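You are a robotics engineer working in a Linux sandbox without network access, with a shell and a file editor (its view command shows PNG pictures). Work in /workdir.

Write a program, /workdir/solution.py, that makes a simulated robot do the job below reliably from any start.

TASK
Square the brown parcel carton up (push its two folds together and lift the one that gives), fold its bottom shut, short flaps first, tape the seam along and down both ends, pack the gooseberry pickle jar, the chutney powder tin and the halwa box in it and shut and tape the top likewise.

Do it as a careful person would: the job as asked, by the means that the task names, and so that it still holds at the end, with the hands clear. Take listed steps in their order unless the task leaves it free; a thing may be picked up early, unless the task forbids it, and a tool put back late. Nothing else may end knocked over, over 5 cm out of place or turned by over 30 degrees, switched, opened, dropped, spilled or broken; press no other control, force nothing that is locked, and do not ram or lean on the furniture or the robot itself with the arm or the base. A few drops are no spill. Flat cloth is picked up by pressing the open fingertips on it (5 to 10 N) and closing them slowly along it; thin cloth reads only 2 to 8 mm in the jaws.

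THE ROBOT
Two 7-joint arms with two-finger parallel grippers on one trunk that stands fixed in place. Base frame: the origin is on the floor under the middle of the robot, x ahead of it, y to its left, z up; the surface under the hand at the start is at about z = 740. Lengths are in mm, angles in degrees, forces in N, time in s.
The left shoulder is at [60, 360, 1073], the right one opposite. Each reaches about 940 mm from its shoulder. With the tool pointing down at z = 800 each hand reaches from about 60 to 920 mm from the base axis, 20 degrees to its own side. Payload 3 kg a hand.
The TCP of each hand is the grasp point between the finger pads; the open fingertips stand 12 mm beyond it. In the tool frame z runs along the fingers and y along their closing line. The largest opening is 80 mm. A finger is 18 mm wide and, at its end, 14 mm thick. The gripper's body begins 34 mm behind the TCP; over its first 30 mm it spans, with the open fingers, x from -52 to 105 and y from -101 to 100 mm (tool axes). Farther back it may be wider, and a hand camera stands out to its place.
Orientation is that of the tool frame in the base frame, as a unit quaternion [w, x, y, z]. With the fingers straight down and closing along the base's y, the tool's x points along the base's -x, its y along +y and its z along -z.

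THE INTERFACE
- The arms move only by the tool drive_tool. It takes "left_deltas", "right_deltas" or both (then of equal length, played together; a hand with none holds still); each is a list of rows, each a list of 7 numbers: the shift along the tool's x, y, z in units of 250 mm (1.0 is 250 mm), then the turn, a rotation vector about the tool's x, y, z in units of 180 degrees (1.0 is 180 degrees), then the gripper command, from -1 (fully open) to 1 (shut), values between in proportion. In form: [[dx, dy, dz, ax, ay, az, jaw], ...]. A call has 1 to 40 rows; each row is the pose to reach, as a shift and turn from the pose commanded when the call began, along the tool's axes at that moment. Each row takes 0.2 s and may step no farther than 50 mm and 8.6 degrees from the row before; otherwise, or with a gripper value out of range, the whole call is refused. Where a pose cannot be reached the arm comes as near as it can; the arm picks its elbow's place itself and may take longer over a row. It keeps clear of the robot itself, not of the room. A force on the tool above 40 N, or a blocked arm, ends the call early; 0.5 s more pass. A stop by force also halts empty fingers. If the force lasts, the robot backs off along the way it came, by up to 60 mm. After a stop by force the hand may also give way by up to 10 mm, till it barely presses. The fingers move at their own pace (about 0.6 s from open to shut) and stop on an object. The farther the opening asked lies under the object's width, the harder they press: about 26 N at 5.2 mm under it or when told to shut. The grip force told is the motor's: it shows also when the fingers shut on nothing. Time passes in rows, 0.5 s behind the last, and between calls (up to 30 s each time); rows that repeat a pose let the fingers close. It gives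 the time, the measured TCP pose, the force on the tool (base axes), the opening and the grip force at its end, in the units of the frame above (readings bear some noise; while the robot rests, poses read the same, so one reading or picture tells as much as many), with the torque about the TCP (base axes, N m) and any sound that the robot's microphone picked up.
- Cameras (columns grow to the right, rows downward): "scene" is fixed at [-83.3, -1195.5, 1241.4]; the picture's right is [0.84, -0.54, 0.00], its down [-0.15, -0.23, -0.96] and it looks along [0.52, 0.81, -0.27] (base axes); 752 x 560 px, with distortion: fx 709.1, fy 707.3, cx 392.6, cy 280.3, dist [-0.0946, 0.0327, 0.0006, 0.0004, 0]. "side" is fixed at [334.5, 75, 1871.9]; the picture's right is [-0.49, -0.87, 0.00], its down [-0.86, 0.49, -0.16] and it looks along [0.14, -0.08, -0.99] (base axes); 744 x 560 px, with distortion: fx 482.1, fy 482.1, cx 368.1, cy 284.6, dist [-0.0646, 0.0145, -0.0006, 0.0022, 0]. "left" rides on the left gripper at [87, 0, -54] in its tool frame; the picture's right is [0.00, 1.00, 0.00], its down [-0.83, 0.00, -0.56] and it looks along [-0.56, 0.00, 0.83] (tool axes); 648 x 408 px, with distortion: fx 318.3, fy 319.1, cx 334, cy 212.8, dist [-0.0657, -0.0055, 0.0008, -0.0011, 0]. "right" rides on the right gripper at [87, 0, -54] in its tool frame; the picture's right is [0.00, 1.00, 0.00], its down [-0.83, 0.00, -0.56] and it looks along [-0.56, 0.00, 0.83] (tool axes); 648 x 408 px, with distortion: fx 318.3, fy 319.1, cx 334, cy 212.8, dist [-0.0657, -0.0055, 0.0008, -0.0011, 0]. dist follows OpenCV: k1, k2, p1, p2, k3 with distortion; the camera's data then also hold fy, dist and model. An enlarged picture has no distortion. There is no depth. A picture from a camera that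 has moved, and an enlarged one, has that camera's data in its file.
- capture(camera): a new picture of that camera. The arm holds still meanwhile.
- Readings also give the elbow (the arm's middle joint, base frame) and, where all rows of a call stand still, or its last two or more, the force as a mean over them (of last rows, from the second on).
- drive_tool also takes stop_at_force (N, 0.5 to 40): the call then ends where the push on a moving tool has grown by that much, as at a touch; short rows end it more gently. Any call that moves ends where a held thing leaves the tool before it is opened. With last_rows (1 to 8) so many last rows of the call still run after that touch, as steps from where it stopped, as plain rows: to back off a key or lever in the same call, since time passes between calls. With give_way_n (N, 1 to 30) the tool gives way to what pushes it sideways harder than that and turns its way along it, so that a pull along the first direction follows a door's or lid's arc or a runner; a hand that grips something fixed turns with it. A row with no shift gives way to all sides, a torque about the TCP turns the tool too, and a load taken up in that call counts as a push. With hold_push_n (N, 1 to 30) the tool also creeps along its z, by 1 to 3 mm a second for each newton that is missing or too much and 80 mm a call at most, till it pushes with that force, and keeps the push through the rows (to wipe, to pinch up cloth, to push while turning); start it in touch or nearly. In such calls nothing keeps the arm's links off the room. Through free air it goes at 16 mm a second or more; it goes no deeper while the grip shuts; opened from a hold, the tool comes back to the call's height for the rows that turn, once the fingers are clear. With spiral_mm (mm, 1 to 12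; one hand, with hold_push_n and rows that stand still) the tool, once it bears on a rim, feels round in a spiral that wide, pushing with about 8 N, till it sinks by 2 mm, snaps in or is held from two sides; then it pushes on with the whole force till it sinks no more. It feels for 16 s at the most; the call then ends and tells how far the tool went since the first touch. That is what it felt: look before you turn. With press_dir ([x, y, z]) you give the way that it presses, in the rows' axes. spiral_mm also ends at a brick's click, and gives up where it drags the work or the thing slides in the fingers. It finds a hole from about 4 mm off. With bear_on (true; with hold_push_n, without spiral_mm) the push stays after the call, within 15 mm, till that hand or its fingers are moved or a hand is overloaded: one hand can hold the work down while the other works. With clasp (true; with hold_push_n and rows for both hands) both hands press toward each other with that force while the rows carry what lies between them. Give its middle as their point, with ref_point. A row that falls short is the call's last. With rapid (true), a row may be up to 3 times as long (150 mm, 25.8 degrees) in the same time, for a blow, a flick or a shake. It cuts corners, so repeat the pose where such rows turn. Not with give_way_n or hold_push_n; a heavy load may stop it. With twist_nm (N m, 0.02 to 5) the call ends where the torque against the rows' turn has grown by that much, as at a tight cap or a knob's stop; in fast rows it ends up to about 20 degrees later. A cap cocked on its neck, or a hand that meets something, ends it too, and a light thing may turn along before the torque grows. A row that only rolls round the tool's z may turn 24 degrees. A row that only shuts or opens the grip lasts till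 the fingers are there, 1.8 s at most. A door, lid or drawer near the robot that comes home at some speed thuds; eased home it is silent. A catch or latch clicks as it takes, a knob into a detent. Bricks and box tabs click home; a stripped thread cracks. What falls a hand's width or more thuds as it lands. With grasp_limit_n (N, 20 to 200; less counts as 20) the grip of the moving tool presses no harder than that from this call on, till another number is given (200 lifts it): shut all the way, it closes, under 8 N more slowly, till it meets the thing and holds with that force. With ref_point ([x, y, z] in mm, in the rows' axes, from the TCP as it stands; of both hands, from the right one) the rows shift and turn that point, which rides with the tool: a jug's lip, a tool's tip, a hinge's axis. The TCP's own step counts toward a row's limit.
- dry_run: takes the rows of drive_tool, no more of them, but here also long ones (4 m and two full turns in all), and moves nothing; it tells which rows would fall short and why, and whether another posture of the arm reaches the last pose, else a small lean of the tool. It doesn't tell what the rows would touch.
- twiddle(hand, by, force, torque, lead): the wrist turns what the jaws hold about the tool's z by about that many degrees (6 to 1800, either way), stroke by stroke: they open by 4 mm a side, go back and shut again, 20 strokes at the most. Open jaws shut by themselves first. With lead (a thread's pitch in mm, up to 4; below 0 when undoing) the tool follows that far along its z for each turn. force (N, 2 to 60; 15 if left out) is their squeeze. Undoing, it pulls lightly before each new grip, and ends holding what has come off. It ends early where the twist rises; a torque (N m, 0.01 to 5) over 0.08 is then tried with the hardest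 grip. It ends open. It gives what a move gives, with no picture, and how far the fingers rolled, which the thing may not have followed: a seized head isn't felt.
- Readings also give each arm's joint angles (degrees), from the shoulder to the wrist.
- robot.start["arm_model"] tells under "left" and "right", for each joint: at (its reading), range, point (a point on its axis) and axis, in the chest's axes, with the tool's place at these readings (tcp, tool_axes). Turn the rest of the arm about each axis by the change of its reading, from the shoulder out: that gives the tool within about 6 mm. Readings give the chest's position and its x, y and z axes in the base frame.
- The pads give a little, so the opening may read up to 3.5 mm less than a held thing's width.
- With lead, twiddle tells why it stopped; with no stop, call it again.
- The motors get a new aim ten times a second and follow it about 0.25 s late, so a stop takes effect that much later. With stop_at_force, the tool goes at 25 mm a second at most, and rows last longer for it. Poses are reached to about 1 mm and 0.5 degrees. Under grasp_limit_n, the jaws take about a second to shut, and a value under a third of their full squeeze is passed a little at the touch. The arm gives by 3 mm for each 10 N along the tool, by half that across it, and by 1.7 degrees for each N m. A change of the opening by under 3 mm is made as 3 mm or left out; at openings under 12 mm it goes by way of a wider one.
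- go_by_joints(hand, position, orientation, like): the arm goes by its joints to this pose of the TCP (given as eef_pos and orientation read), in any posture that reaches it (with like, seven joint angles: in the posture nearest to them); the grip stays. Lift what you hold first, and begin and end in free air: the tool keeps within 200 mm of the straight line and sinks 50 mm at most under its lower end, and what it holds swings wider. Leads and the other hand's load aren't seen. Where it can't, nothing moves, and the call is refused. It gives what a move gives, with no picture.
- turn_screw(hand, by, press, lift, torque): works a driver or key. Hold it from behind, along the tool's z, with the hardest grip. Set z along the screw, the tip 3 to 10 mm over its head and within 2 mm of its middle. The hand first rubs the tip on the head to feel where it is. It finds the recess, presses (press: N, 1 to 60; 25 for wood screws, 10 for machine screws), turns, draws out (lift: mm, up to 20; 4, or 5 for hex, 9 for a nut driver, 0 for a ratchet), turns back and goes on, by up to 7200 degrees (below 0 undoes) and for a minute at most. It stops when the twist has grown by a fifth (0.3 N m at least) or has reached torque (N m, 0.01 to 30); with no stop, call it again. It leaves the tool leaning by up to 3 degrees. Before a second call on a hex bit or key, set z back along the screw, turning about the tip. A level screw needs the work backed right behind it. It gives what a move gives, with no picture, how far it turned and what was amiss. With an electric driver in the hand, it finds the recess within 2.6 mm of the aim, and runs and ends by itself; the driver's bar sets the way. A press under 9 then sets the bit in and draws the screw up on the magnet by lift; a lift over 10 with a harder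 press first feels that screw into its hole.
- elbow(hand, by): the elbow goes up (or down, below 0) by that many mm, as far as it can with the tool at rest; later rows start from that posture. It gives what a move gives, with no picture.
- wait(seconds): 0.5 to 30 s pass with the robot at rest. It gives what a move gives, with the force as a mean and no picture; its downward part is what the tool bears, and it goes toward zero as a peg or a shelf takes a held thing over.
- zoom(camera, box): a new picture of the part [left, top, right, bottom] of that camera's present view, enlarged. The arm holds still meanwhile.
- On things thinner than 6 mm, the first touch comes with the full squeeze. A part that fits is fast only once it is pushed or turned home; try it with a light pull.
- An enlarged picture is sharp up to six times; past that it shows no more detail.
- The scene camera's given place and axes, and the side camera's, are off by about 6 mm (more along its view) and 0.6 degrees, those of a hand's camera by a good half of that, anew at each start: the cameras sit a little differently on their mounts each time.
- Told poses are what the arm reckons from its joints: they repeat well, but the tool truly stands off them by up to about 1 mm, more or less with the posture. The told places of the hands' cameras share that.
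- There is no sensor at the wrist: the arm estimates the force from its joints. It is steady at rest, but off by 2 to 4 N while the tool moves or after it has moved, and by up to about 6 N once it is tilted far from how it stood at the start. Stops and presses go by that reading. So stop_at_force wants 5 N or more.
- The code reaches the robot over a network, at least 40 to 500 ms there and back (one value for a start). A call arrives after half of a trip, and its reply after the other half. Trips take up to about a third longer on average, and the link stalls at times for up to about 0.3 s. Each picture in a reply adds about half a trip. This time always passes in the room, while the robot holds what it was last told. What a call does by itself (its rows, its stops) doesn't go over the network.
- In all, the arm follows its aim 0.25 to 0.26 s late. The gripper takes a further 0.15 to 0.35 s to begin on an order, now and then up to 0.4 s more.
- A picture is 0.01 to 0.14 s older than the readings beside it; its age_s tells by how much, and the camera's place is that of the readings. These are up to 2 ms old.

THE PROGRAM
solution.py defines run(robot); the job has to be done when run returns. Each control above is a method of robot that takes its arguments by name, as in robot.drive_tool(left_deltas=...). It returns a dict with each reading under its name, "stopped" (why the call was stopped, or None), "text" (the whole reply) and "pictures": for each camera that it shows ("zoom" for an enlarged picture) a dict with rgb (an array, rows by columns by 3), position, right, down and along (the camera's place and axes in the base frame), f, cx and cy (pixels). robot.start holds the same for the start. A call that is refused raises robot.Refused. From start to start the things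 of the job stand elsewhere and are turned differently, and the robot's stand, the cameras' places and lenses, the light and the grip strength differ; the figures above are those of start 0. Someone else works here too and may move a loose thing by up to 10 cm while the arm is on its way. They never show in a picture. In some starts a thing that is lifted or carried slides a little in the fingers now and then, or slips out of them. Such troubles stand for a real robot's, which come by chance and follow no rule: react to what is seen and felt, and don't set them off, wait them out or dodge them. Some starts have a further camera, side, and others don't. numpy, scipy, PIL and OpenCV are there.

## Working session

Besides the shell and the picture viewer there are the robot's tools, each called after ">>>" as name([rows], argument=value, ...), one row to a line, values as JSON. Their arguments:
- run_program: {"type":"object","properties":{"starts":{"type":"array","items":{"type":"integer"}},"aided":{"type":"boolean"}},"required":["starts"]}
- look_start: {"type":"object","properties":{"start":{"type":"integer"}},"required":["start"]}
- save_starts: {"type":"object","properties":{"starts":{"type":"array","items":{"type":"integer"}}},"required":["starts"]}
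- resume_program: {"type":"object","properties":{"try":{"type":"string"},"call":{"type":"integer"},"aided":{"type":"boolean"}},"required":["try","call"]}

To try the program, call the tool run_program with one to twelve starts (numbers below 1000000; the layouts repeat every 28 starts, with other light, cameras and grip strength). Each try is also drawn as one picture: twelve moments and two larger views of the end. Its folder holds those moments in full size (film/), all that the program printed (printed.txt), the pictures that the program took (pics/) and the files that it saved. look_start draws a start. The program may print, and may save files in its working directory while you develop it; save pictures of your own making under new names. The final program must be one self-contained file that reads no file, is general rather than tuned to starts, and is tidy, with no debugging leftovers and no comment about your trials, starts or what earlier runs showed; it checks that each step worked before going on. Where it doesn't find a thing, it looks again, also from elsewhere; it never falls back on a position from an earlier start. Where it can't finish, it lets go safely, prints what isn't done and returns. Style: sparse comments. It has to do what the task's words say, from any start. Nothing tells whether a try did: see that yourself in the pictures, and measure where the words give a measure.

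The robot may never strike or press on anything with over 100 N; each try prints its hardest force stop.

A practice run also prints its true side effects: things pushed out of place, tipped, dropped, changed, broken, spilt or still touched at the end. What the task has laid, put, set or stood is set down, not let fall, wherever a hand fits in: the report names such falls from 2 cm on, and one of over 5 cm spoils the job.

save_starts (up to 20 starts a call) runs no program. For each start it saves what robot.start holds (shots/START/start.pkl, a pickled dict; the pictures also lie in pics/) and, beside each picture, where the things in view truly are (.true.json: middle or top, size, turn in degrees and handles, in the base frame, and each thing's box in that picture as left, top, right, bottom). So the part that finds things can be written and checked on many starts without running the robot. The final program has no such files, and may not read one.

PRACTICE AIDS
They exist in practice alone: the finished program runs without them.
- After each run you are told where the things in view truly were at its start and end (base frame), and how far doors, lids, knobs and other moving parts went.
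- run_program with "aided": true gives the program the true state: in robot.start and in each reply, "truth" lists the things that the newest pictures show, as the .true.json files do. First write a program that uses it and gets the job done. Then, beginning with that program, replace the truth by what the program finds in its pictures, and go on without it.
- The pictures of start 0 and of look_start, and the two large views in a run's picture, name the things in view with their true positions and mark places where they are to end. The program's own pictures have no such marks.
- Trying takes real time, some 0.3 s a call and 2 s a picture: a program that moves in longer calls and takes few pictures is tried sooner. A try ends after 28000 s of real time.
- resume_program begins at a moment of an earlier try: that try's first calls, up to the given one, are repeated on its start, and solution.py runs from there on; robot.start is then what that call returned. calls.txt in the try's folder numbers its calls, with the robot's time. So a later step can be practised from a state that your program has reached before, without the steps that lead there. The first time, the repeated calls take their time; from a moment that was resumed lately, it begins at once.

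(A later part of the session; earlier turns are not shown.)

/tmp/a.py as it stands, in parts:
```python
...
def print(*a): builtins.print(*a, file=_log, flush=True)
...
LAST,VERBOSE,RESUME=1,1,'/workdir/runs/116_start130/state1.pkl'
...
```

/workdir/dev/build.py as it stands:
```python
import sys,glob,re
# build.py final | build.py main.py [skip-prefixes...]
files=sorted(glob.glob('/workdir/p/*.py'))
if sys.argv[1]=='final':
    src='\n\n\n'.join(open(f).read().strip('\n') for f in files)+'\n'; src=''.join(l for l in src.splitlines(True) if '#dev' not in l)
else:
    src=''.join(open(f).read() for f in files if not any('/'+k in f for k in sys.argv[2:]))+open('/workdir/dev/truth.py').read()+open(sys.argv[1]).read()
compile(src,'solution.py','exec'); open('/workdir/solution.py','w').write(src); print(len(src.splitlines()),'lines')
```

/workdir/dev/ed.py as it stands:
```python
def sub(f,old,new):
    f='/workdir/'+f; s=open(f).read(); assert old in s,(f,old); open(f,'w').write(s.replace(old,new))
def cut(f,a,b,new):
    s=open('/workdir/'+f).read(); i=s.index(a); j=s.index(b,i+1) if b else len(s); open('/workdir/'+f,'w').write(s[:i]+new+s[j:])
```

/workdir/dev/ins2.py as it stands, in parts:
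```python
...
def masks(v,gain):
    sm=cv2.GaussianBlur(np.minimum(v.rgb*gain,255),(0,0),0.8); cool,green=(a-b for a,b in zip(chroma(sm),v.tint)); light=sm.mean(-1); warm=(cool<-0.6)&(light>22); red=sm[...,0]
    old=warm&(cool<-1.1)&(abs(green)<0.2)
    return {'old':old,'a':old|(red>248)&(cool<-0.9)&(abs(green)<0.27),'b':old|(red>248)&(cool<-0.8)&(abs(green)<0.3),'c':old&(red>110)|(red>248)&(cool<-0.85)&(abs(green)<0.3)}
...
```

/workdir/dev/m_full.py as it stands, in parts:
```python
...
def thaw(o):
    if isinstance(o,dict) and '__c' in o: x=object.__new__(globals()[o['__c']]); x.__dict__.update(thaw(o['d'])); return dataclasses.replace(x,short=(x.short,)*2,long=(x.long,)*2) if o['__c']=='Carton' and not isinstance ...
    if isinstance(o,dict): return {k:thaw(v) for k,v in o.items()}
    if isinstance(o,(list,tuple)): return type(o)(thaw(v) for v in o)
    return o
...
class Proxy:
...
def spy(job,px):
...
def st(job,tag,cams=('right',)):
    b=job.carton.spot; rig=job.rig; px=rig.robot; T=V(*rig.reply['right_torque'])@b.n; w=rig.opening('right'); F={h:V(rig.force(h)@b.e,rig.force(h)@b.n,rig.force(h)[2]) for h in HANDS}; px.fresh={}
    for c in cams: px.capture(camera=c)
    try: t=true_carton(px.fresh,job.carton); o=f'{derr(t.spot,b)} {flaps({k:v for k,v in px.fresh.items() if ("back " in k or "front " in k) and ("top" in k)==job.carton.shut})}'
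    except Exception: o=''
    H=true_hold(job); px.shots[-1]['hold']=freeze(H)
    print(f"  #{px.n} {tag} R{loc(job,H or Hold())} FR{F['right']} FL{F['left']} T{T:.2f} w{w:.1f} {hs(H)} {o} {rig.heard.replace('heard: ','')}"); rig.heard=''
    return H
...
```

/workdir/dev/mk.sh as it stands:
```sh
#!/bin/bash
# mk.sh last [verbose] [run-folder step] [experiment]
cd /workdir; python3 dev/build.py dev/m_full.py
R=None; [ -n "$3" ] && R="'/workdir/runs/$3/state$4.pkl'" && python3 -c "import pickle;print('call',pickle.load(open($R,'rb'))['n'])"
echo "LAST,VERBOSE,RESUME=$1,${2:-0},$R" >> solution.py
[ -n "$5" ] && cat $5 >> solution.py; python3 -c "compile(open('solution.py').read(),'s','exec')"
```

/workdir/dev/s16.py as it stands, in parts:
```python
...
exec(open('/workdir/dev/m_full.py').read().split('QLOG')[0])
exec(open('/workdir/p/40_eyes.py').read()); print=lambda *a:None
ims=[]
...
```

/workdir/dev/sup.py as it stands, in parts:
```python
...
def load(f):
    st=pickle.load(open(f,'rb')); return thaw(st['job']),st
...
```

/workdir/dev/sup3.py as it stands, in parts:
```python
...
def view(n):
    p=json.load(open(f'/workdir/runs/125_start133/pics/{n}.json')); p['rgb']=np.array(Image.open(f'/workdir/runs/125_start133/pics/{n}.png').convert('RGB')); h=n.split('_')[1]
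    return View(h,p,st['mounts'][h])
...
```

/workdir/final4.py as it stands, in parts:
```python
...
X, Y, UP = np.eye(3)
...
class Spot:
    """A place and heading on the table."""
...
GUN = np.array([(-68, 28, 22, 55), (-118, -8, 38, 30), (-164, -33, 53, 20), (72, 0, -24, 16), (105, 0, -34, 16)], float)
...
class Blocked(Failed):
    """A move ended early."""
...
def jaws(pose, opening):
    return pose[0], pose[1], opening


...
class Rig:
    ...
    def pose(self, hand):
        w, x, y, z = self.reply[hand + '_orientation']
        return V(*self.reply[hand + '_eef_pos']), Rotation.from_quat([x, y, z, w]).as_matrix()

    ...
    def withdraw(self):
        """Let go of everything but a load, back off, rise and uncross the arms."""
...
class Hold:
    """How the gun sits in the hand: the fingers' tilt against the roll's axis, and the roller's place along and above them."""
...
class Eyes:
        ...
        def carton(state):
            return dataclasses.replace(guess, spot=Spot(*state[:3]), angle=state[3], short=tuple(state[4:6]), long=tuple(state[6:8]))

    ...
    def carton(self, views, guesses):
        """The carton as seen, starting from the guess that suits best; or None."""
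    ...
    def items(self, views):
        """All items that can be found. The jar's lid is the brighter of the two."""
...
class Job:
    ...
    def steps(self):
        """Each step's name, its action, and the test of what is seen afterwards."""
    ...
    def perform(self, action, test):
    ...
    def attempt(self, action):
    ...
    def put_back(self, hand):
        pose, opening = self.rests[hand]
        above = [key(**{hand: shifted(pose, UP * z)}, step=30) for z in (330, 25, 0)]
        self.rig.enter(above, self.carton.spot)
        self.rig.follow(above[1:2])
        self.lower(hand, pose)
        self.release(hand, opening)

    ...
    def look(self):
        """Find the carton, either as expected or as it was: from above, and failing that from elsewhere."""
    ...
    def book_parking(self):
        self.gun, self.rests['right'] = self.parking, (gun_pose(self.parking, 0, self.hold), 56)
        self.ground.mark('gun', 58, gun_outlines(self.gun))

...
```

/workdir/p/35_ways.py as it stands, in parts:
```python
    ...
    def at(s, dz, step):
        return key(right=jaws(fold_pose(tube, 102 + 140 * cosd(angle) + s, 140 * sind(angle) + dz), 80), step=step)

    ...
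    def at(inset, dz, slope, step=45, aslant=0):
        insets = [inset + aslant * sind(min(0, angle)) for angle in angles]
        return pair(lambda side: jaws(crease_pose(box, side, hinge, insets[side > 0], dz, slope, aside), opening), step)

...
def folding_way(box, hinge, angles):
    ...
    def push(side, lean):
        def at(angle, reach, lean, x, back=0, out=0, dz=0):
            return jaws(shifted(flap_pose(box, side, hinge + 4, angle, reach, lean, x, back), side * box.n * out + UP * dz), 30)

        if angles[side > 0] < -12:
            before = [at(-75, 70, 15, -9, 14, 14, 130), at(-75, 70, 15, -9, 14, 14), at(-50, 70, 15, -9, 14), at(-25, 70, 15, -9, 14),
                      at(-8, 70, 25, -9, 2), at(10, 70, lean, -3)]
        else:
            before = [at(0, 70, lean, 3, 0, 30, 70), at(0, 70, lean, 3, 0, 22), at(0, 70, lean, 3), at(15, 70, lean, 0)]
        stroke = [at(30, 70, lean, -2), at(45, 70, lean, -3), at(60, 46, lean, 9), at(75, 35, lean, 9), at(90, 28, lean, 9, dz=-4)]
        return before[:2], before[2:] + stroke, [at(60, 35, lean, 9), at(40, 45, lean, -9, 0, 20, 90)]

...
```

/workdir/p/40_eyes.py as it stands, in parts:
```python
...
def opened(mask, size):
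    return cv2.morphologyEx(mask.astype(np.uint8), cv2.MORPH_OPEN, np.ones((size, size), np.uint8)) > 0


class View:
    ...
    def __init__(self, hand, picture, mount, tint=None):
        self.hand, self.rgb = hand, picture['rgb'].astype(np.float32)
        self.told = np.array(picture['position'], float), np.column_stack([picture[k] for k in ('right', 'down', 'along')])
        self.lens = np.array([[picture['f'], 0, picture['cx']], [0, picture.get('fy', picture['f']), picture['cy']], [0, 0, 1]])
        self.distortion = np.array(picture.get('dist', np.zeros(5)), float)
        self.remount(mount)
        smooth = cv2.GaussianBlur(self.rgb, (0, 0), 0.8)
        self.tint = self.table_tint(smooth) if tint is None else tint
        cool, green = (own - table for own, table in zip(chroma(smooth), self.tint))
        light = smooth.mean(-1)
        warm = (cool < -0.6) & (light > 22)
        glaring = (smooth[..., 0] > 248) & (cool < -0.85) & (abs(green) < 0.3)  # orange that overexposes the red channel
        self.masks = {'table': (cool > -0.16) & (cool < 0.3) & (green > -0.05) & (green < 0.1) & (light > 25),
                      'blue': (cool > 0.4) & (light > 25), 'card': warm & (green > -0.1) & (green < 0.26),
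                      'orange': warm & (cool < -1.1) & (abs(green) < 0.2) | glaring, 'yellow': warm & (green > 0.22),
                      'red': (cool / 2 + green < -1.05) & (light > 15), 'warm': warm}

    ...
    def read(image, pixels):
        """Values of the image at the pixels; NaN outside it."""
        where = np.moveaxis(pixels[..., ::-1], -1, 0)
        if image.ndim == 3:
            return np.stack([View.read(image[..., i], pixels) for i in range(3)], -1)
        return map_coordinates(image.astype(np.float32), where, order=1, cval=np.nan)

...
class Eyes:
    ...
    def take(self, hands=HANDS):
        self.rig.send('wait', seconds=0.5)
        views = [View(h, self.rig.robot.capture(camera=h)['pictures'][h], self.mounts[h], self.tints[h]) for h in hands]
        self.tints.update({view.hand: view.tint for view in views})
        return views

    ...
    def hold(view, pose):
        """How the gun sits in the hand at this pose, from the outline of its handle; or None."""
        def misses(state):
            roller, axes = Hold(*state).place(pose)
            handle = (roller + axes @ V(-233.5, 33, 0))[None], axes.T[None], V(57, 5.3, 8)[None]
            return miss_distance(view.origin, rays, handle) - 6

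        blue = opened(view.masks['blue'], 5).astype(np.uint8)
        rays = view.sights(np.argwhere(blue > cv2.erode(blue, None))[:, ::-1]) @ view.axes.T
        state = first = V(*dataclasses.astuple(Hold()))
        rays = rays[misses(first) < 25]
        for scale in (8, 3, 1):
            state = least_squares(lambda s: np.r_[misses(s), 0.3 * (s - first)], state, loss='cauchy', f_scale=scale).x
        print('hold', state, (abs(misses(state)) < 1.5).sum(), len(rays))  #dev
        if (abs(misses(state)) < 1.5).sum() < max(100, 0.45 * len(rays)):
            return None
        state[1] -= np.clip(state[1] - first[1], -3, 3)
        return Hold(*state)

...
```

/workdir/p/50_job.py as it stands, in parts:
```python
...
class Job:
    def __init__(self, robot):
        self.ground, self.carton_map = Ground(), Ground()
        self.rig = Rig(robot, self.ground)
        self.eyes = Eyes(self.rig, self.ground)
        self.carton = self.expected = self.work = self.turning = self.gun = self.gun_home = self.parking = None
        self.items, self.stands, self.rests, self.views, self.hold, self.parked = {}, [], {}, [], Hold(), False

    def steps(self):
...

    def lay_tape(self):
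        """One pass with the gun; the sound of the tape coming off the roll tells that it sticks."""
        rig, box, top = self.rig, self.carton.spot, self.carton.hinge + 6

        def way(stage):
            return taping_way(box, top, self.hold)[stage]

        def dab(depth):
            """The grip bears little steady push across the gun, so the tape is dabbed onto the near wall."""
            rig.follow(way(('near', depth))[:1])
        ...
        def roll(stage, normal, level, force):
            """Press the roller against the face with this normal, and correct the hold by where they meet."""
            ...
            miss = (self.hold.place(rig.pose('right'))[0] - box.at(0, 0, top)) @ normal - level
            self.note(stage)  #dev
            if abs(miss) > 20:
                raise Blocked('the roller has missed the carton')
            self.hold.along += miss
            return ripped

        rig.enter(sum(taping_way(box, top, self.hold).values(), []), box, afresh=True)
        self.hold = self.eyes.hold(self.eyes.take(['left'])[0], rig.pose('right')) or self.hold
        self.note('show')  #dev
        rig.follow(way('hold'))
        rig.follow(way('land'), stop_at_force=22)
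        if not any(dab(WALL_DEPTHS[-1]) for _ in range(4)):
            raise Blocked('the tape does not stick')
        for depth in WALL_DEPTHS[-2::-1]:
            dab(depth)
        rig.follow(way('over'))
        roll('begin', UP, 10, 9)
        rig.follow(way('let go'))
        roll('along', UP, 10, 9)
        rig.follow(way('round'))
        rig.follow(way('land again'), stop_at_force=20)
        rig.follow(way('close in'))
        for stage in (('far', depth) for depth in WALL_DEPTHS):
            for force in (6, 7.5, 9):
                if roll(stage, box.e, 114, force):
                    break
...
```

```bash
cd /workdir && cp -r p p_bak9 && python3 - <<'EOF'
exec(open('dev/ed.py').read())
sub('p/35_ways.py',"before = [at(0, 70, lean, 3, 0, 30, 70), at(0, 70, lean, 3, 0, 22), at(0, 70, lean, 3), at(15, 70, lean, 0)]",
 "before = [at(0, 70, lean, -1, 0, 30, 70), at(0, 70, lean, -1, 0, 22), at(0, 70, lean, -1), at(15, 70, lean, -1)]")
sub('p/40_eyes.py',"""                      'red': (cool / 2 + green < -1.05) & (light > 15), 'warm': warm}""",
"""                      'red': (cool / 2 + green < -1.05) & (light > 15), 'warm': warm,
                      'bright blue': (cool > np.interp(smooth[..., 2], [200, 245], [0.4, 0.12])) & (light > 25)}""")
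sub('p/40_eyes.py',"blue = opened(view.masks['blue'], 5)","blue = opened(view.masks['bright blue'], 5)")
sub('p/50_job.py',"""        self.hold = self.eyes.hold(self.eyes.take(['left'])[0], rig.pose('right')) or self.hold
""","""        self.check_hold()
""")
sub('p/50_job.py',"""    def lay_tape(self):
""","""    def check_hold(self):
        \"\"\"See how the gun sits in the fingers. It is taken anew if it has slid sideways, and once if it cannot be made out.\"\"\"
        seen = self.eyes.hold(self.eyes.take(['left'])[0], self.rig.pose('right'))
        self.hold, self.unseen = seen or self.hold, 0 if seen else self.unseen + 1
        if abs(self.hold.above) > 8 or self.unseen == 1:
            raise Blocked('the tape gun does not sit well in the fingers')

    def lay_tape(self):
""")
sub('p/50_job.py',"""        self.items, self.stands, self.rests, self.views, self.hold, self.parked = {}, [], {}, [], Hold(), False
""","""        self.items, self.stands, self.rests, self.views = {}, [], {}, []
        self.hold, self.unseen, self.parked = Hold(), 0, False
""")
sub('p/50_job.py',"""        roll('begin', UP, 10, 9)
""","""        if not roll('begin', UP, 10, 9):
            raise Blocked('the tape does not come off the roll')
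""")
EOF
sed -n '/def lay_tape/,/def tape/p' p/50_job.py | head -70; grep -h -B1 -A6 "^  #.* begin" runs/1*_start*/log.txt 2>/dev/null | head -20; sed -n 236,256p runs/139_start2035/calls.txt
```

```text
    def lay_tape(self):
        """One pass with the gun; the sound of the tape coming off the roll tells that it sticks."""
        rig, box, top = self.rig, self.carton.spot, self.carton.hinge + 6

        def way(stage):
            return taping_way(box, top, self.hold)[stage]

        def dab(depth):
            """The grip bears little steady push across the gun, so the tape is dabbed onto the near wall."""
            rig.follow(way(('near', depth))[:1])
            ripped = rig.hears('rip', way(('near', depth))[1:], rapid=True)
            self.hold.along, self.hold.tilt = self.hold.along + 0.8, self.hold.tilt - 0.3
            self.note(depth)  #dev
            return ripped

        def roll(stage, normal, level, force):
            """Press the roller against the face with this normal, and correct the hold by where they meet."""
            ripped = rig.hears('rip', way(stage), hold_push_n=force, press_dir=(rig.aim['right'][1].T @ -normal).tolist())
            miss = (self.hold.place(rig.pose('right'))[0] - box.at(0, 0, top)) @ normal - level
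            self.note(stage)  #dev
            if abs(miss) > 20:
                raise Blocked('the roller has missed the carton')
            self.hold.along += miss
            return ripped

        rig.enter(sum(taping_way(box, top, self.hold).values(), []), box, afresh=True)
        self.check_hold()
        self.note('show')  #dev
        rig.follow(way('hold'))
        rig.follow(way('land'), stop_at_force=22)
        if not any(dab(WALL_DEPTHS[-1]) for _ in range(4)):
            raise Blocked('the tape does not stick')
        for depth in WALL_DEPTHS[-2::-1]:
            dab(depth)
        rig.follow(way('over'))
        if not roll('begin', UP, 10, 9):
            raise Blocked('the tape does not come off the roll')
        rig.follow(way('let go'))
        roll('along', UP, 10, 9)
        rig.follow(way('round'))
        rig.follow(way('land again'), stop_at_force=20)
        rig.follow(way('close in'))
        for stage in (('far', depth) for depth in WALL_DEPTHS):
            for force in (6, 7.5, 9):
                if roll(stage, box.e, 114, force):
                    break
        if not rig.hears('snap', way('cut')):
            print('The tape was not heard to part.')
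        rig.follow(way('clear'))

    def tape(self):
   #107 MOVED blue tape  by[-27. -33.  19.] to[ 580.  -29. 1073.] [912.0, 1234.0]
  #107 begin (17.9,178.0,0.0) R(-72,0,10) FR[ 1.3 -2.   5.7] FL[ 1.4  0.2 12. ] T0.03 w22.1 hold(17.7,175.9,-0.6) y[17.4  0. ] (-0.3,1.2,-0.2) bb=90 fb=90 rip, rip
   #109 t261 drive  40 L[ 1.6  1.5 -0.5] 53 R[-4.2 -0.4  5.6] 22 heard: rip, rip, rip, rip, rip 
   #110 MOVED blue tape  by[-122. -149.    3.] to[ 458. -178. 1076.] [910.0, 1241.0]
  #110 along (17.9,175.5,0.0) R(96,1,10) FR[ 3.  -3.   5.6] FL[-2.2  0.3 -0.5] T0.15 w22.1 hold(17.7,175.7,0.1) y[17.3 -0.3] (5.0,0.2,-0.2) bb=90 fb=90 rip, rip, rip, rip, rip
   #115 MOVED blue tape  by[-102. -122. -104.] to[ 356. -300.  972.] [886.0, 1058.0]
  #115 ('far', 10) (17.9,175.7,0.0) R(117,-0,-15) FR[ 3.9  0.3 -6. ] FL[ 1.4 -2.2 13.7] T-0.43 w22.1 hold(17.7,176.5,-0.1) y[17.3  0. ] (-0.4,1.9,-0.2) bb=90 fb=90 
  #117 ('far', 10) (17.9,179.9,0.0) R(115,-1,-8) FR[ 2.8  0.1 -5.9] FL[ 1.3 -2.3 13.8] T-0.41 w22.1 hold(18.0,176.0,-0.7) y[16.9 -0.5] (-0.5,1.8,-0.1) bb=90 fb=90 
--
   #119 MOVED blue tape  by[-31. -31.  20.] to[ 630.  -96. 1073.] [912.0, 1235.0]
  #119 begin (16.9,175.4,2.7) R(-71,-8,10) FR[-0.3 -3.3  4.9] FL[-1.2 -0.8  7.9] T0.11 w22.0 hold(18.2,175.2,-0.1) y[17.4  0.2] (2.7,-3.6,2.8) bb=90 fb=90 rip, rip
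   #121 t286 drive  40 L[0.9 1.2 0.4] 54 R[-1.  -0.5  4.8] 22 heard: rip, rip, rip, rip, rip 
   #122 MOVED blue tape  by[-137. -136.    1.] to[ 493. -232. 1074.] [908.0, 1240.0]
  #122 along (16.9,175.0,2.7) R(97,-6,8) FR[ 1.1 -0.3  4.8] FL[-1.5 -0.2  0.4] T0.22 w22.0 hold(18.0,174.7,-0.1) y[17.3  0.4] (16.0,-10.5,2.8) bb=90 fb=90 rip, rip, rip, rip, rip
   #123 t292 drive  24 L[0.7 1.6 0. ] 54 R[-1.4 -1.2 -4.2] 22 heard: rip 
   #126 t297 drive  3 L[ 2.1  4.8 11.7] 54 R[-3.6 -4.7 -6.1] 22 heard: rip 
   #127 MOVED blue tape  by[-110. -107. -102.] to[ 383. -339.  972.] [887.0, 1057.0]
236 526.5 s drive_tool
237 528.9 s drive_tool
238 529.0 s dry_run
239 536.3 s drive_tool
240 537.3 s wait
241 537.4 s capture
242 537.5 s capture
243 538.2 s dry_run
244 541.6 s drive_tool
245 550.3 s drive_tool
246 558.9 s drive_tool
247 563.5 s drive_tool
248 563.5 s dry_run
249 566.1 s drive_tool
250 567.2 s wait
251 567.3 s capture
252 567.4 s capture
253 568.1 s dry_run
254 571.9 s drive_tool
255 573.0 s wait
256 573.0 s capture
```

```bash
cd /workdir && cat > dev/x_2035b.py <<'EOF'
import warnings; warnings.simplefilter('ignore')
NOTES=0
def run(robot):
    stt=pickle.load(open(RESUME,'rb')); px=Proxy(robot,266); px.start=dict(stt['start'],**{k:v for k,v in robot.start.items() if k not in('arm_model',)})
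    job=Job(px); d=thaw(stt['job']); job.ground.__dict__.update(d.pop('ground').__dict__); job.__dict__.update(d); rig=job.rig
    job.eyes.mounts=stt['mounts']; job.eyes.tints=stt['tints']; spy(job,px)
    rig.aim['right']=jaws(rig.pose('right'),0); rig.aim['left']=jaws(rig.pose('left'),76); rig.load['right']=GUN
    c=job.carton.spot; job.carton=dataclasses.replace(job.carton,spot=Spot(c.c[0]-11,c.c[1]-22,c.yaw)); job.parking,job.parked=job.gun_home,False
    def first():
        try: job.check_hold()
        finally: job.book_parking()
    job.attempt(first)
    for name,step,test in job.steps()[16:]:
        print('==',name); job.perform(step,test)
    print('done')
EOF
dev/mk.sh 17 0 140_start2035 16 dev/x_2035b.py
```

```text
2166 lines
call 252
```

>>> resume_program(try="139_start2035", call=266, aided=true)

```text
start 2035: the program ran to its end; ended at 740 s after 74 calls; force stops 0; side effects: none; picture: runs/144_start2035/film.png
truly, at the start (base frame, mm): brown parcel carton middle [697.0, -32.0, 742.0], turned -101.0 degrees; gooseberry pickle jar middle [813.0, 200.0, 782.0], turned 13.0 degrees; brown parcel carton inside top [653.0, -23.0, 813.0], turned -101.0 degrees; chutney powder tin middle [793.0, 288.0, 783.0], turned 13.0 degrees; halwa box middle [773.0, 376.0, 778.0], turned 13.0 degrees; brown parcel carton back bottom flap middle [586.0, -153.0, 751.0], turned to 0.0 degrees (shut 90.0, open 0.0); brown parcel carton right bottom flap middle [584.0, -183.0, 744.0], turned to -0.0 degrees (shut 90.0, open 0.0); brown parcel carton back wall middle [670.0, -169.0, 751.0], turned to 178.0 degrees (shut 90.0, open 0.0); brown parcel carton front bottom flap middle [612.0, -15.0, 742.0], turned to 0.0 degrees (shut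 90.0, open 0.0); brown parcel carton left bottom flap middle [622.0, 14.0, 748.0], turned to 0.0 degrees (shut 90.0, open 0.0); brown parcel carton back top flap middle [755.0, -186.0, 751.0], turned to 0.0 degrees (shut 90.0, open 0.0); brown parcel carton left wall middle [703.0, -2.0, 748.0], turned to 2.0 degrees (shut 90.0, open 0.0); blue tape gun middle [720.0, -380.0, 769.0], turned 10.0 degrees; brown parcel carton front top flap middle [782.0, -48.0, 742.0], turned to 0.0 degrees (shut 90.0, open 0.0); brown parcel carton left top flap middle [784.0, -18.0, 748.0], turned to 0.0 degrees (shut 90.0, open 0.0); food board middle [793.0, 288.0, 744.0], turned 13.0 degrees
truly, at the end (base frame, mm): brown parcel carton middle [643.0, -157.0, 792.0], turned -133.0 degrees; gooseberry pickle jar middle [539.0, -147.0, 781.0], turned -18.0 degrees; brown parcel carton inside top [590.0, -109.0, 748.0], turned -133.0 degrees; chutney powder tin middle [641.0, -71.0, 782.0], turned 38.0 degrees; halwa box middle [587.0, -110.0, 777.0], turned -70.0 degrees; brown parcel carton right top flap middle [542.0, -159.0, 839.0], turned to 89.7 degrees (shut 90.0, open 0.0); brown parcel carton back top flap middle [559.0, -89.0, 843.0], turned to 90.0 degrees (shut 90.0, open 0.0); brown parcel carton left top flap middle [633.0, -63.0, 839.0], turned to 89.7 degrees (shut 90.0, open 0.0); brown parcel carton front top flap middle [616.0, -133.0, 843.0], turned to 90.0 degrees (shut 90.0, open 0.0); brown parcel carton right wall middle [519.0, -186.0, 792.0], turned to 87.2 degrees (shut 90.0, open 0.0); brown parcel carton back wall middle [532.0, -65.0, 792.0], turned to 92.8 degrees (shut 90.0, open 0.0)
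truly, parts that move: brown parcel carton back bottom flap turns from 90 (shut) to 0 (open) degrees: 0 at the start, -1.6 to 90.1 on the way, 90 at the end; brown parcel carton right bottom flap turns from 90 (shut) to 0 (open) degrees: -0 at the start, -0 to 105.9 on the way, 89.7 at the end; brown parcel carton back wall turns from 90 (shut) to 0 (open) degrees: 178 at the start, 85.4 to 178 on the way, 92.8 at the end; brown parcel carton front bottom flap turns from 90 (shut) to 0 (open) degrees: 0 at the start, -1.8 to 90.1 on the way, 90 at the end; brown parcel carton left bottom flap turns from 90 (shut) to 0 (open) degrees: 0 at the start, 0 to 105.1 on the way, 89.7 at the end; brown parcel carton back top flap turns from 90 (shut) to 0 (open) degrees: 0 at the start, -76.9 to 90.2 on the way, 90 at the end; brown parcel carton left wall turns from 90 (shut) to 0 (open) degrees: 2 at the start, 2 to 94.6 on the way, 87.2 at the end; brown parcel carton front top flap turns from 90 (shut) to 0 (open) degrees: 0 at the start, -73.6 to 90.2 on the way, 90 at the end
```

```bash
cd /workdir && ls runs | tail -4 && cat runs/144_start2035/log.txt runs/144_start2035/printed.txt 2>/dev/null | grep -v MOVED | cut -c1-200 | head -70; diff -r p p_bak9
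```

```text
141_start2035
142_start148
143_start148
144_start2035
hold [ 19.7 173.  -20.4] 240 318
Interrupted: the tape gun does not sit well in the fingers
  #280 fit (579.6,-119.3,229.6) th93 up s92/33 l41/47 q0.96 from(7.4,3.5,-1.7) err(0.5,-2.0,0.1) true th87 up bt=40 ft=45 lt=88 rt=88
== tape the top
gun False 0.9 0.92 [1.]
  #284 gun ('(721.0,-383.8,9.3)', False) (-1.3,-1.6,-0.7) [722.0, -382.0, 769.0]
   #289 t640 go_by left 0 L[ 4.  -0.2 -0.4] 80 R[-1.3  0.1 -4.1] 22   q[ -23.  -27.   39.  122.   50.   91. -109.]
   #290 t642 go_by right 0 L[ 3.2  1.2 -1.3] 80 R[ 2.4  0.1 -3.3] 22   q[-97.  41.  98. 123.  -6.  76.  25.]
   #291 t643 go_by right 0 L[ 2.4  1.8 -0.8] 80 R[ 0.5  0.6 -2. ] 22   q[-114.   57.  113.  134.   20.  102.   46.]
hold [ 18.7 178.   -1. ] 241 300
   #300 t666 drive  3 L[ 2.3 -1.4 11.5] 55 R[-0.2 -0.4 -3.7] 22 heard: rip 
   #302 t668 drive  3 L[ 1.9  0.4 12.6] 55 R[ 1.8  0.8 -2.2] 22 heard: rip 
   #304 t670 drive  3 L[ 2.3 -0.6 11.7] 55 R[ 0.   0.8 -3. ] 22 heard: rip 
   #306 t674 drive  8 L[ 2.8 -0.9 11.4] 55 R[0.7 1.7 1.7] 22 heard: rip, rip 
   #308 t685 drive  40 L[2.3 1.8 0.2] 53 R[1.8 1.3 9. ] 22 heard: rip, rip, rip, rip, rip 
   #310 t693 drive  8 L[2.1 2.1 1.9] 53 R[ 1.1  1.1 -0.3] 22  stopped in row 8 (left hand): the force on the tool changed by as much as was asked; the c
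   #312 t695 drive  3 L[3.3 1.8 1.1] 54 R[-1.4 -2.8 -0.5] 22 heard: rip 
   #313 t697 drive  6 L[3.4 1.7 1.4] 53 R[-0.4 -2.2 -0.2] 22 heard: rip 
   #314 t699 drive  7 L[3.7 1.6 1.4] 53 R[ 0.5 -3.1 -1.8] 22 heard: rip 
   #315 t703 drive  15 L[1.5 3.4 1.9] 53 R[ 0.6  0.5 -2. ] 22 heard: snap 
  #326 fit (586.0,-110.3,227.5) th93 up s90/90 l90/86 q0.93 from(11.0,1.4,2.1) err(0.4,-1.9,0.0) true th87 up bt=90 ft=90 lt=90 rt=90
seam [0.7 0.7 1. ]
== lay the tape gun aside
gun False 0.98 0.93 [1.]
  #335 gun ('(730.0,-382.3,9.0)', False) (-1.4,-2.1,-1.0) [731.0, -380.0, 769.0]
  #340 fit (585.9,-110.3,227.6) th93 up s90/90 l90/86 q0.93 from(-0.1,0.0,-0.1) err(0.6,-1.9,0.1) true th87 up bt=90 ft=90 lt=90 rt=90
done
diff -r p/35_ways.py p_bak9/35_ways.py
109c109
<             before = [at(0, 70, lean, -1, 0, 30, 70), at(0, 70, lean, -1, 0, 22), at(0, 70, lean, -1), at(15, 70, lean, -1)]
---
>             before = [at(0, 70, lean, 3, 0, 30, 70), at(0, 70, lean, 3, 0, 22), at(0, 70, lean, 3), at(15, 70, lean, 0)]
diff -r p/40_eyes.py p_bak9/40_eyes.py
32,33c32
<                       'red': (cool / 2 + green < -1.05) & (light > 15), 'warm': warm,
<                       'bright blue': (cool > np.interp(smooth[..., 2], [200, 245], [0.4, 0.12])) & (light > 25)}
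---
>                       'red': (cool / 2 + green < -1.05) & (light > 15), 'warm': warm}
318c317
<         blue = opened(view.masks['bright blue'], 5).astype(np.uint8)
---
>         blue = opened(view.masks['blue'], 5).astype(np.uint8)
diff -r p/50_job.py p_bak9/50_job.py
18,19c18
<         self.items, self.stands, self.rests, self.views = {}, [], {}, []
<         self.hold, self.unseen, self.parked = Hold(), 0, False
---
>         self.items, self.stands, self.rests, self.views, self.hold, self.parked = {}, [], {}, [], Hold(), False
235,241d233
<     def check_hold(self):
<         """See how the gun sits in the fingers. It is taken anew if it has slid sideways, and once if it cannot be made out."""
<         seen = self.eyes.hold(self.eyes.take(['left'])[0], self.rig.pose('right'))
<         self.hold, self.unseen = seen or self.hold, 0 if seen else self.unseen + 1
<         if abs(self.hold.above) > 8 or self.unseen == 1:
<             raise Blocked('the tape gun does not sit well in the fingers')
< 
268c260
<         self.check_hold()
---
>         self.hold = self.eyes.hold(self.eyes.take(['left'])[0], rig.pose('right')) or self.hold
277,278c269
<         if not roll('begin', UP, 10, 9):
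<             raise Blocked('the tape does not come off the roll')
---
>         roll('begin', UP, 10, 9)
```

View /workdir/runs/144_start2035/film.png

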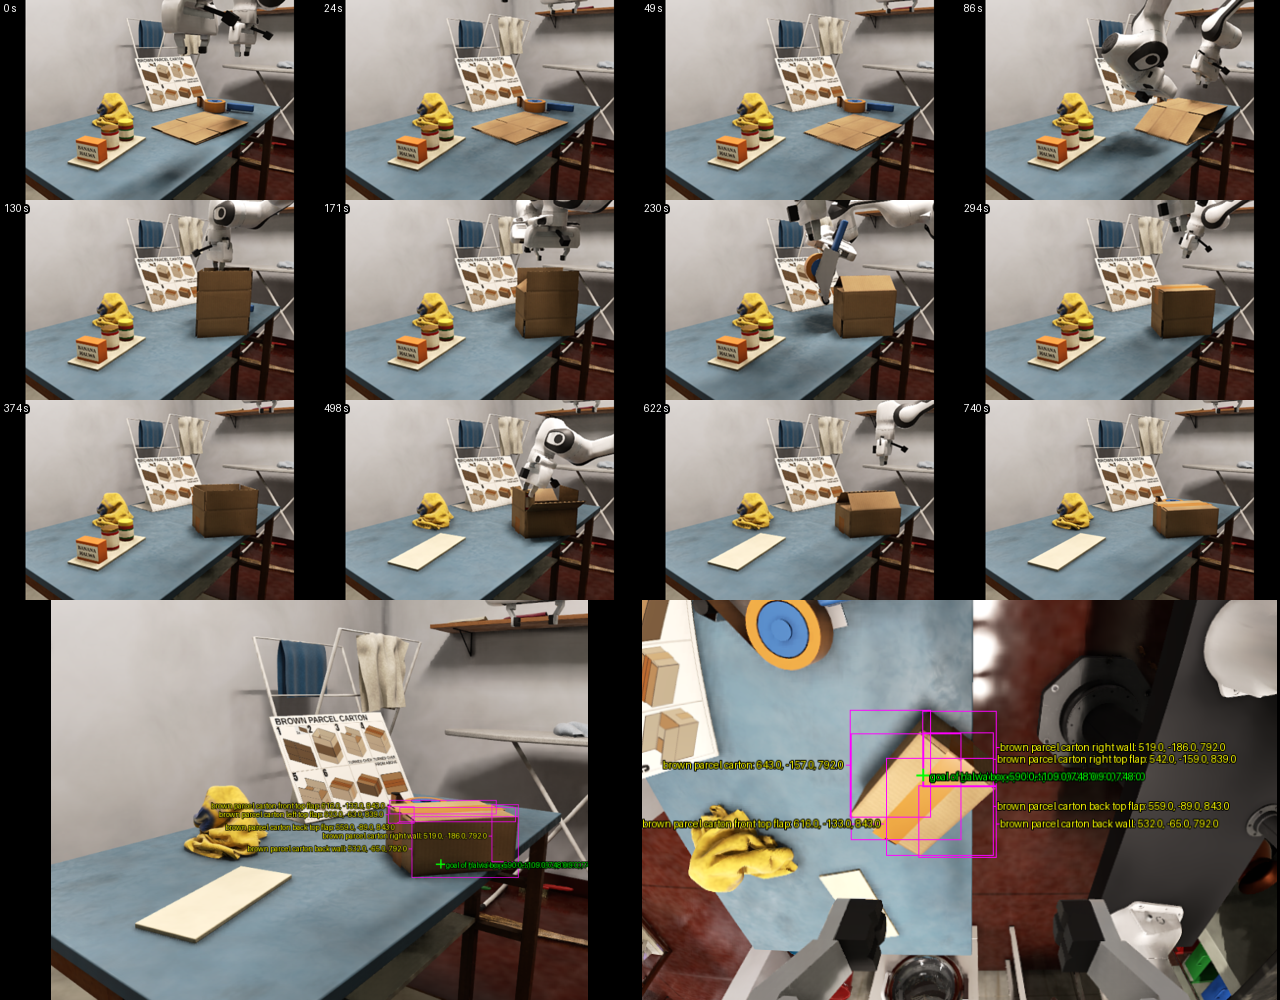

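```bash
cd /workdir && cat > dev/x_2035c.py <<'EOF'
import warnings; warnings.simplefilter('ignore')
NOTES=0
def run(robot):
    print(robot.start['text'][-400:])
    stt=pickle.load(open(RESUME,'rb')); px=Proxy(robot,279); px.start=dict(stt['start'],**{k:v for k,v in robot.start.items() if k not in('arm_model',)})
    job=Job(px); d=thaw(stt['job']); job.ground.__dict__.update(d.pop('ground').__dict__); job.__dict__.update(d); rig=job.rig
    job.eyes.mounts=stt['mounts']; job.eyes.tints=stt['tints']; spy(job,px)
    rig.aim['right']=jaws(rig.pose('right'),0); rig.aim['left']=jaws(rig.pose('left'),54); rig.load['right']=GUN
    job.carton=dataclasses.replace(job.carton,spot=Spot(579.6,-119.3,229.6)); job.parking,job.parked=job.gun_home,False
    job.hold=Hold(19.7,176,-20.4)
    st(job,'now',('scene','left'))
    job.book_parking()
    rig.withdraw()
    st(job,'up',('scene','left'))
    job.put_back('right')
    st(job,'back',('scene','left'))
    job.look()
    for name,step,test in job.steps()[16:]:
        print('==',name); job.perform(step,test)
    print('done')
EOF
dev/mk.sh 17 1 140_start2035 16 dev/x_2035c.py
```

```text
2166 lines
call 252
```

>>> resume_program(try="139_start2035", call=279, aided=true)

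```text
start 2035: the program ran to its end; ended at 774 s after 78 calls; force stops 0; side effects: none; picture: runs/145_start2035/film.png
truly, at the start (base frame, mm): brown parcel carton middle [697.0, -32.0, 742.0], turned -101.0 degrees; gooseberry pickle jar middle [813.0, 200.0, 782.0], turned 13.0 degrees; brown parcel carton inside top [653.0, -23.0, 813.0], turned -101.0 degrees; chutney powder tin middle [793.0, 288.0, 783.0], turned 13.0 degrees; halwa box middle [773.0, 376.0, 778.0], turned 13.0 degrees; brown parcel carton back bottom flap middle [586.0, -153.0, 751.0], turned to 0.0 degrees (shut 90.0, open 0.0); brown parcel carton right bottom flap middle [584.0, -183.0, 744.0], turned to -0.0 degrees (shut 90.0, open 0.0); brown parcel carton back wall middle [670.0, -169.0, 751.0], turned to 178.0 degrees (shut 90.0, open 0.0); brown parcel carton front bottom flap middle [612.0, -15.0, 742.0], turned to 0.0 degrees (shut 90.0, open 0.0); brown parcel carton left bottom flap middle [622.0, 14.0, 748.0], turned to 0.0 degrees (shut 90.0, open 0.0); brown parcel carton back top flap middle [755.0, -186.0, 751.0], turned to 0.0 degrees (shut 90.0, open 0.0); brown parcel carton left wall middle [703.0, -2.0, 748.0], turned to 2.0 degrees (shut 90.0, open 0.0); blue tape gun middle [720.0, -380.0, 769.0], turned 10.0 degrees; brown parcel carton front top flap middle [782.0, -48.0, 742.0], turned to 0.0 degrees (shut 90.0, open 0.0); brown parcel carton left top flap middle [784.0, -18.0, 748.0], turned to 0.0 degrees (shut 90.0, open 0.0); food board middle [793.0, 288.0, 744.0], turned 13.0 degrees
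truly, at the end (base frame, mm): brown parcel carton middle [639.0, -166.0, 792.0], turned -131.0 degrees; halwa box middle [582.0, -120.0, 777.0], turned -69.0 degrees; brown parcel carton right top flap middle [538.0, -171.0, 839.0], turned to 90.0 degrees (shut 90.0, open 0.0); brown parcel carton back top flap middle [553.0, -100.0, 843.0], turned to 90.3 degrees (shut 90.0, open 0.0); brown parcel carton left top flap middle [627.0, -72.0, 839.0], turned to 90.0 degrees (shut 90.0, open 0.0); brown parcel carton front top flap middle [612.0, -142.0, 843.0], turned to 90.3 degrees (shut 90.0, open 0.0); brown parcel carton right wall middle [516.0, -199.0, 792.0], turned to 87.2 degrees (shut 90.0, open 0.0); brown parcel carton back wall middle [526.0, -77.0, 792.0], turned to 92.8 degrees (shut 90.0, open 0.0)
truly, parts that move: brown parcel carton back bottom flap turns from 90 (shut) to 0 (open) degrees: 0 at the start, 0 to 90 on the way, 90 at the end; brown parcel carton right bottom flap turns from 90 (shut) to 0 (open) degrees: -0 at the start, -0 to 89.7 on the way, 89.7 at the end; brown parcel carton back wall turns from 90 (shut) to 0 (open) degrees: 178 at the start, 92.8 to 178 on the way, 92.8 at the end; brown parcel carton front bottom flap turns from 90 (shut) to 0 (open) degrees: 0 at the start, 0 to 90 on the way, 90 at the end; brown parcel carton left bottom flap turns from 90 (shut) to 0 (open) degrees: 0 at the start, 0 to 89.7 on the way, 89.7 at the end; brown parcel carton back top flap turns from 90 (shut) to 0 (open) degrees: 0 at the start, 0 to 90.3 on the way, 90.3 at the end; brown parcel carton left wall turns from 90 (shut) to 0 (open) degrees: 2 at the start, 2 to 87.2 on the way, 87.2 at the end; brown parcel carton front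 top flap turns from 90 (shut) to 0 (open) degrees: 0 at the start, 0 to 90.3 on the way, 90.3 at the end
```

```bash
cd /workdir && cat runs/145_start2035/log.txt runs/145_start2035/printed.txt 2>/dev/null | grep -v MOVED | cut -c1-220 | head -60; ls runs/145_start2035/pics | tail -40
```

```text
ght_ft_force: [2.5, 3.6, 4.9]
right_torque: [-0.18, 0.19, 0.21]
right_grip_width: 22.0
right_grasp_force: 21.6
right_joint angles: [-21.1, 60.3, 54.4, 67.9, 19.8, 99.0, 60.5]
right_elbow: [362.9, -404.9, 1188.1]
right joints allow a turn about the tool's z of: [60.0, -290.0]
chest position: [-0.2, 0.1, 1072.9]
chest axes: [[1.0, 0.0, 0.0002], [0.0, 1.0, -0.0001], [-0.0002, 0.0001, 1.0]]
heard: rip
  #281 now R(-70,7,10) FR[-4.4 -0.4  4.9] FL[-3.1  2.9  9.6] T-0.26 w22.0 hold(17.3,178.1,-19.3) y[17.1 -0.2] (0.3,2.6,-0.1) bt=90 ft=90 
   #282 t630 drive  6 L[ 3.7  1.1 -1.5] 69 R[2.4 3.3 5.3] 22  
   #283 t631 drive  5 L[ 1.2  1.5 -0.8] 69 R[-0.5 -0.2 -1.6] 22 heard: snap 
   #284 t635 drive  16 L[2.7 1.2 0.5] 69 R[ 0.4  2.2 -0.8] 22  
  #286 up R(-70,6,132) FR[-1.9 -1.1 -0.8] FL[-2.7  1.3  0.5] T-0.43 w22.0 hold(17.4,177.6,-19.6) y[17.6  0.1] (0.3,2.6,-0.1) bt=90 ft=90 snap
   #288 t640 drive  18 L[ 1.2  1.  -0.9] 69 R[-1.1  0.2 -1.7] 22  
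   #289 t642 drive  11 L[ 1.3  0.7 -1. ] 69 R[-0.8  0.3 -1.1] 22  
   #290 t644 drive  5 L[ 1.6  0.4 -0.9] 69 R[ 0.2 -0.3 -2.4] 22  
   #291 t647 drive  12 L[ 1.9  1.1 -1.8] 69 R[-0.1 -1.   0.6] 56  
  #293 back R(29,409,-76) FR[0.8 0.6 0.6] FL[-2.1  0.7 -1.8] T0.02 w56.0 hold(19.5,177.5,-272.0) y[17.  -0.2] (0.3,2.6,-0.1) bt=90 ft=90 
   #295 t653 drive  24 L[ 3.6  0.9 -0.5] 69 R[0.1 0.  1.7] 56  
  #298 fit (579.9,-120.2,229.7) th92 up s92/33 l24/87 q0.93 from(-0.5,-0.9,-0.1) err(0.2,-1.8,0.3) true th87 up bt=90 ft=90 lt=90 rt=90
== tape the top
   #300 t659 drive  16 L[ 2.9  1.4 -0.8] 69 R[-0.3 -0.3  0. ] 60  
gun False 0.97 0.92 [1.]
  #302 gun ('(721.0,-383.9,9.6)', False) (-1.4,-1.7,-0.4) [722.0, -382.0, 769.0]
   #303 t661 drive  4 L[ 3.6  1.8 -1.7] 69 R[-0.7  0.3  2.1] 60  
   #304 t664 drive  11 L[ 3.   1.9 -1.6] 69 R[0.2 2.1 3.9] 60  
   #305 t668 drive  10 L[ 3.4  1.9 -1.4] 69 R[-0.4 -1.5  0.6] 22  
   #306 t672 drive  17 L[ 3.2  2.7 -0.5] 69 R[ 1.1 -0.5 -2.6] 22  
   #307 t676 go_by left 0 L[2.  2.7 0. ] 69 R[ 1.3 -0.7 -1. ] 22   q[ 40. -20. -12. 124.  32.  76. -95.]
   #308 t679 go_by right 0 L[ 2.3  1.3 -1.7] 69 R[ 1.8  1.7 -2.1] 22   q[-49. -16.  27. 128.  42. 134.   1.]
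   #310 t681 drive  6 L[ 2.8  1.3 -1.1] 76 R[ 0.9  1.3 -1.1] 22  
hold [ 18.2 178.8   0.2] 234 324
   #313 t691 drive  40 L[ 2.7 -0.2 -0.5] 54 R[ 1.3  1.9 -0.6] 22  
   #314 t695 drive  18 L[3.7 2.3 0.2] 76 R[ 1.1  1.6 -2.3] 22  
   #315 t700 drive  17 L[0.4 4.5 9.5] 54 R[ 1.1  1.5 -2.4] 22  
   #316 t700 drive  1 L[0.2 4.4 9.4] 54 R[ 1.1  1.3 -2.3] 22  
   #317 t702 drive  3 L[2.  2.1 7.7] 54 R[-0.5  1.3 -1.6] 22 heard: rip 
   #318 t702 drive  2 L[1.3 2.7 8.7] 54 R[ 0.6  1.  -2.6] 22  
   #319 t704 drive  3 L[1.9 1.  7.6] 54 R[ 1.4  0.5 -2.2] 22  
   #320 t705 drive  2 L[1.5 1.9 8.3] 54 R[ 0.8  0.7 -3. ] 22  
   #321 t706 drive  3 L[1.5 2.4 8.6] 54 R[ 0.5  0.4 -1.4] 22 heard: rip 
   #322 t707 drive  5 L[0.9 2.1 9.2] 54 R[ 1.5  1.2 -0.7] 22  
   #323 t710 drive  9 L[1.9 1.6 8.3] 54 R[2.  3.  6.5] 22 heard: rip 
   #324 t712 drive  10 L[3.3 1.1 1. ] 53 R[1.2 2.3 5.8] 22  
   #325 t721 drive  40 L[3.1 0.5 0. ] 53 R[2.2 1.9 6.6] 22 heard: rip, rip, rip, rip, rip 
   #326 t726 drive  25 L[1.8 1.6 0. ] 53 R[ 2.6  1.4 -1.1] 22  
   #327 t729 drive  8 L[-2.7  3.8 11.6] 53 R[ 2.6  1.4 -1. ] 22  
   #328 t730 drive  2 L[-2.8  3.5 11.4] 53 R[ 2.3  0.4 -1.3] 22  
   #329 t731 drive  3 L[-0.2  3.4 10.1] 53 R[-3.5 -4.8 -0.8] 22 heard: rip 
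   #330 t733 drive  6 L[2.  3.6 9.8] 53 R[-3.7 -5.   1.1] 22 heard: rip 
   #331 t734 drive  6 L[2.3 3.7 9.9] 53 R[-3.1 -6.4  0.1] 22 heard: rip 
   #332 t738 drive  15 L[ 1.9  3.6 10.1] 53 R[0.1 1.4 0. ] 22 heard: snap 
   #333 t741 drive  8 L[ 2.   0.9 -0.6] 53 R[-0.8  0.5 -1.7] 22  
   #335 t745 drive  17 L[ 2.7  0.8 -0.8] 53 R[-0.3  0.2 -3.7] 22  
   #336 t748 drive  11 L[ 2.1 -1.2  0.8] 53 R[ 0.7 -0.7 -1.7] 22  
   #337 t750 drive  5 L[ 2.3 -1.8  0.5] 53 R[-0.3  0.7 -0.7] 22  
   #338 t753 drive  12 L[ 2.1  0.2 -0.3] 53 R[-1.   0.4 -0.3] 56  
   #340 t760 drive  24 L[2.7 0.2 0.1] 53 R[-0.8  0.1  1.2] 56  
325_scene.json
325_scene.png
326_left.json
326_left.png
330_scene.json
330_scene.png
331_left.json
331_left.png
337_scene.json
337_scene.png
338_left.json
338_left.png
342_left.json
342_left.png
343_right.json
343_right.png
347_right.json
347_right.png
358_left.json
358_left.png
390_left.json
390_left.png
391_right.json
391_right.png
395_left.json
395_left.png
396_right.json
396_right.png
400_right.json
400_right.png
404_left.json
404_left.png
405_right.json
405_right.png
```

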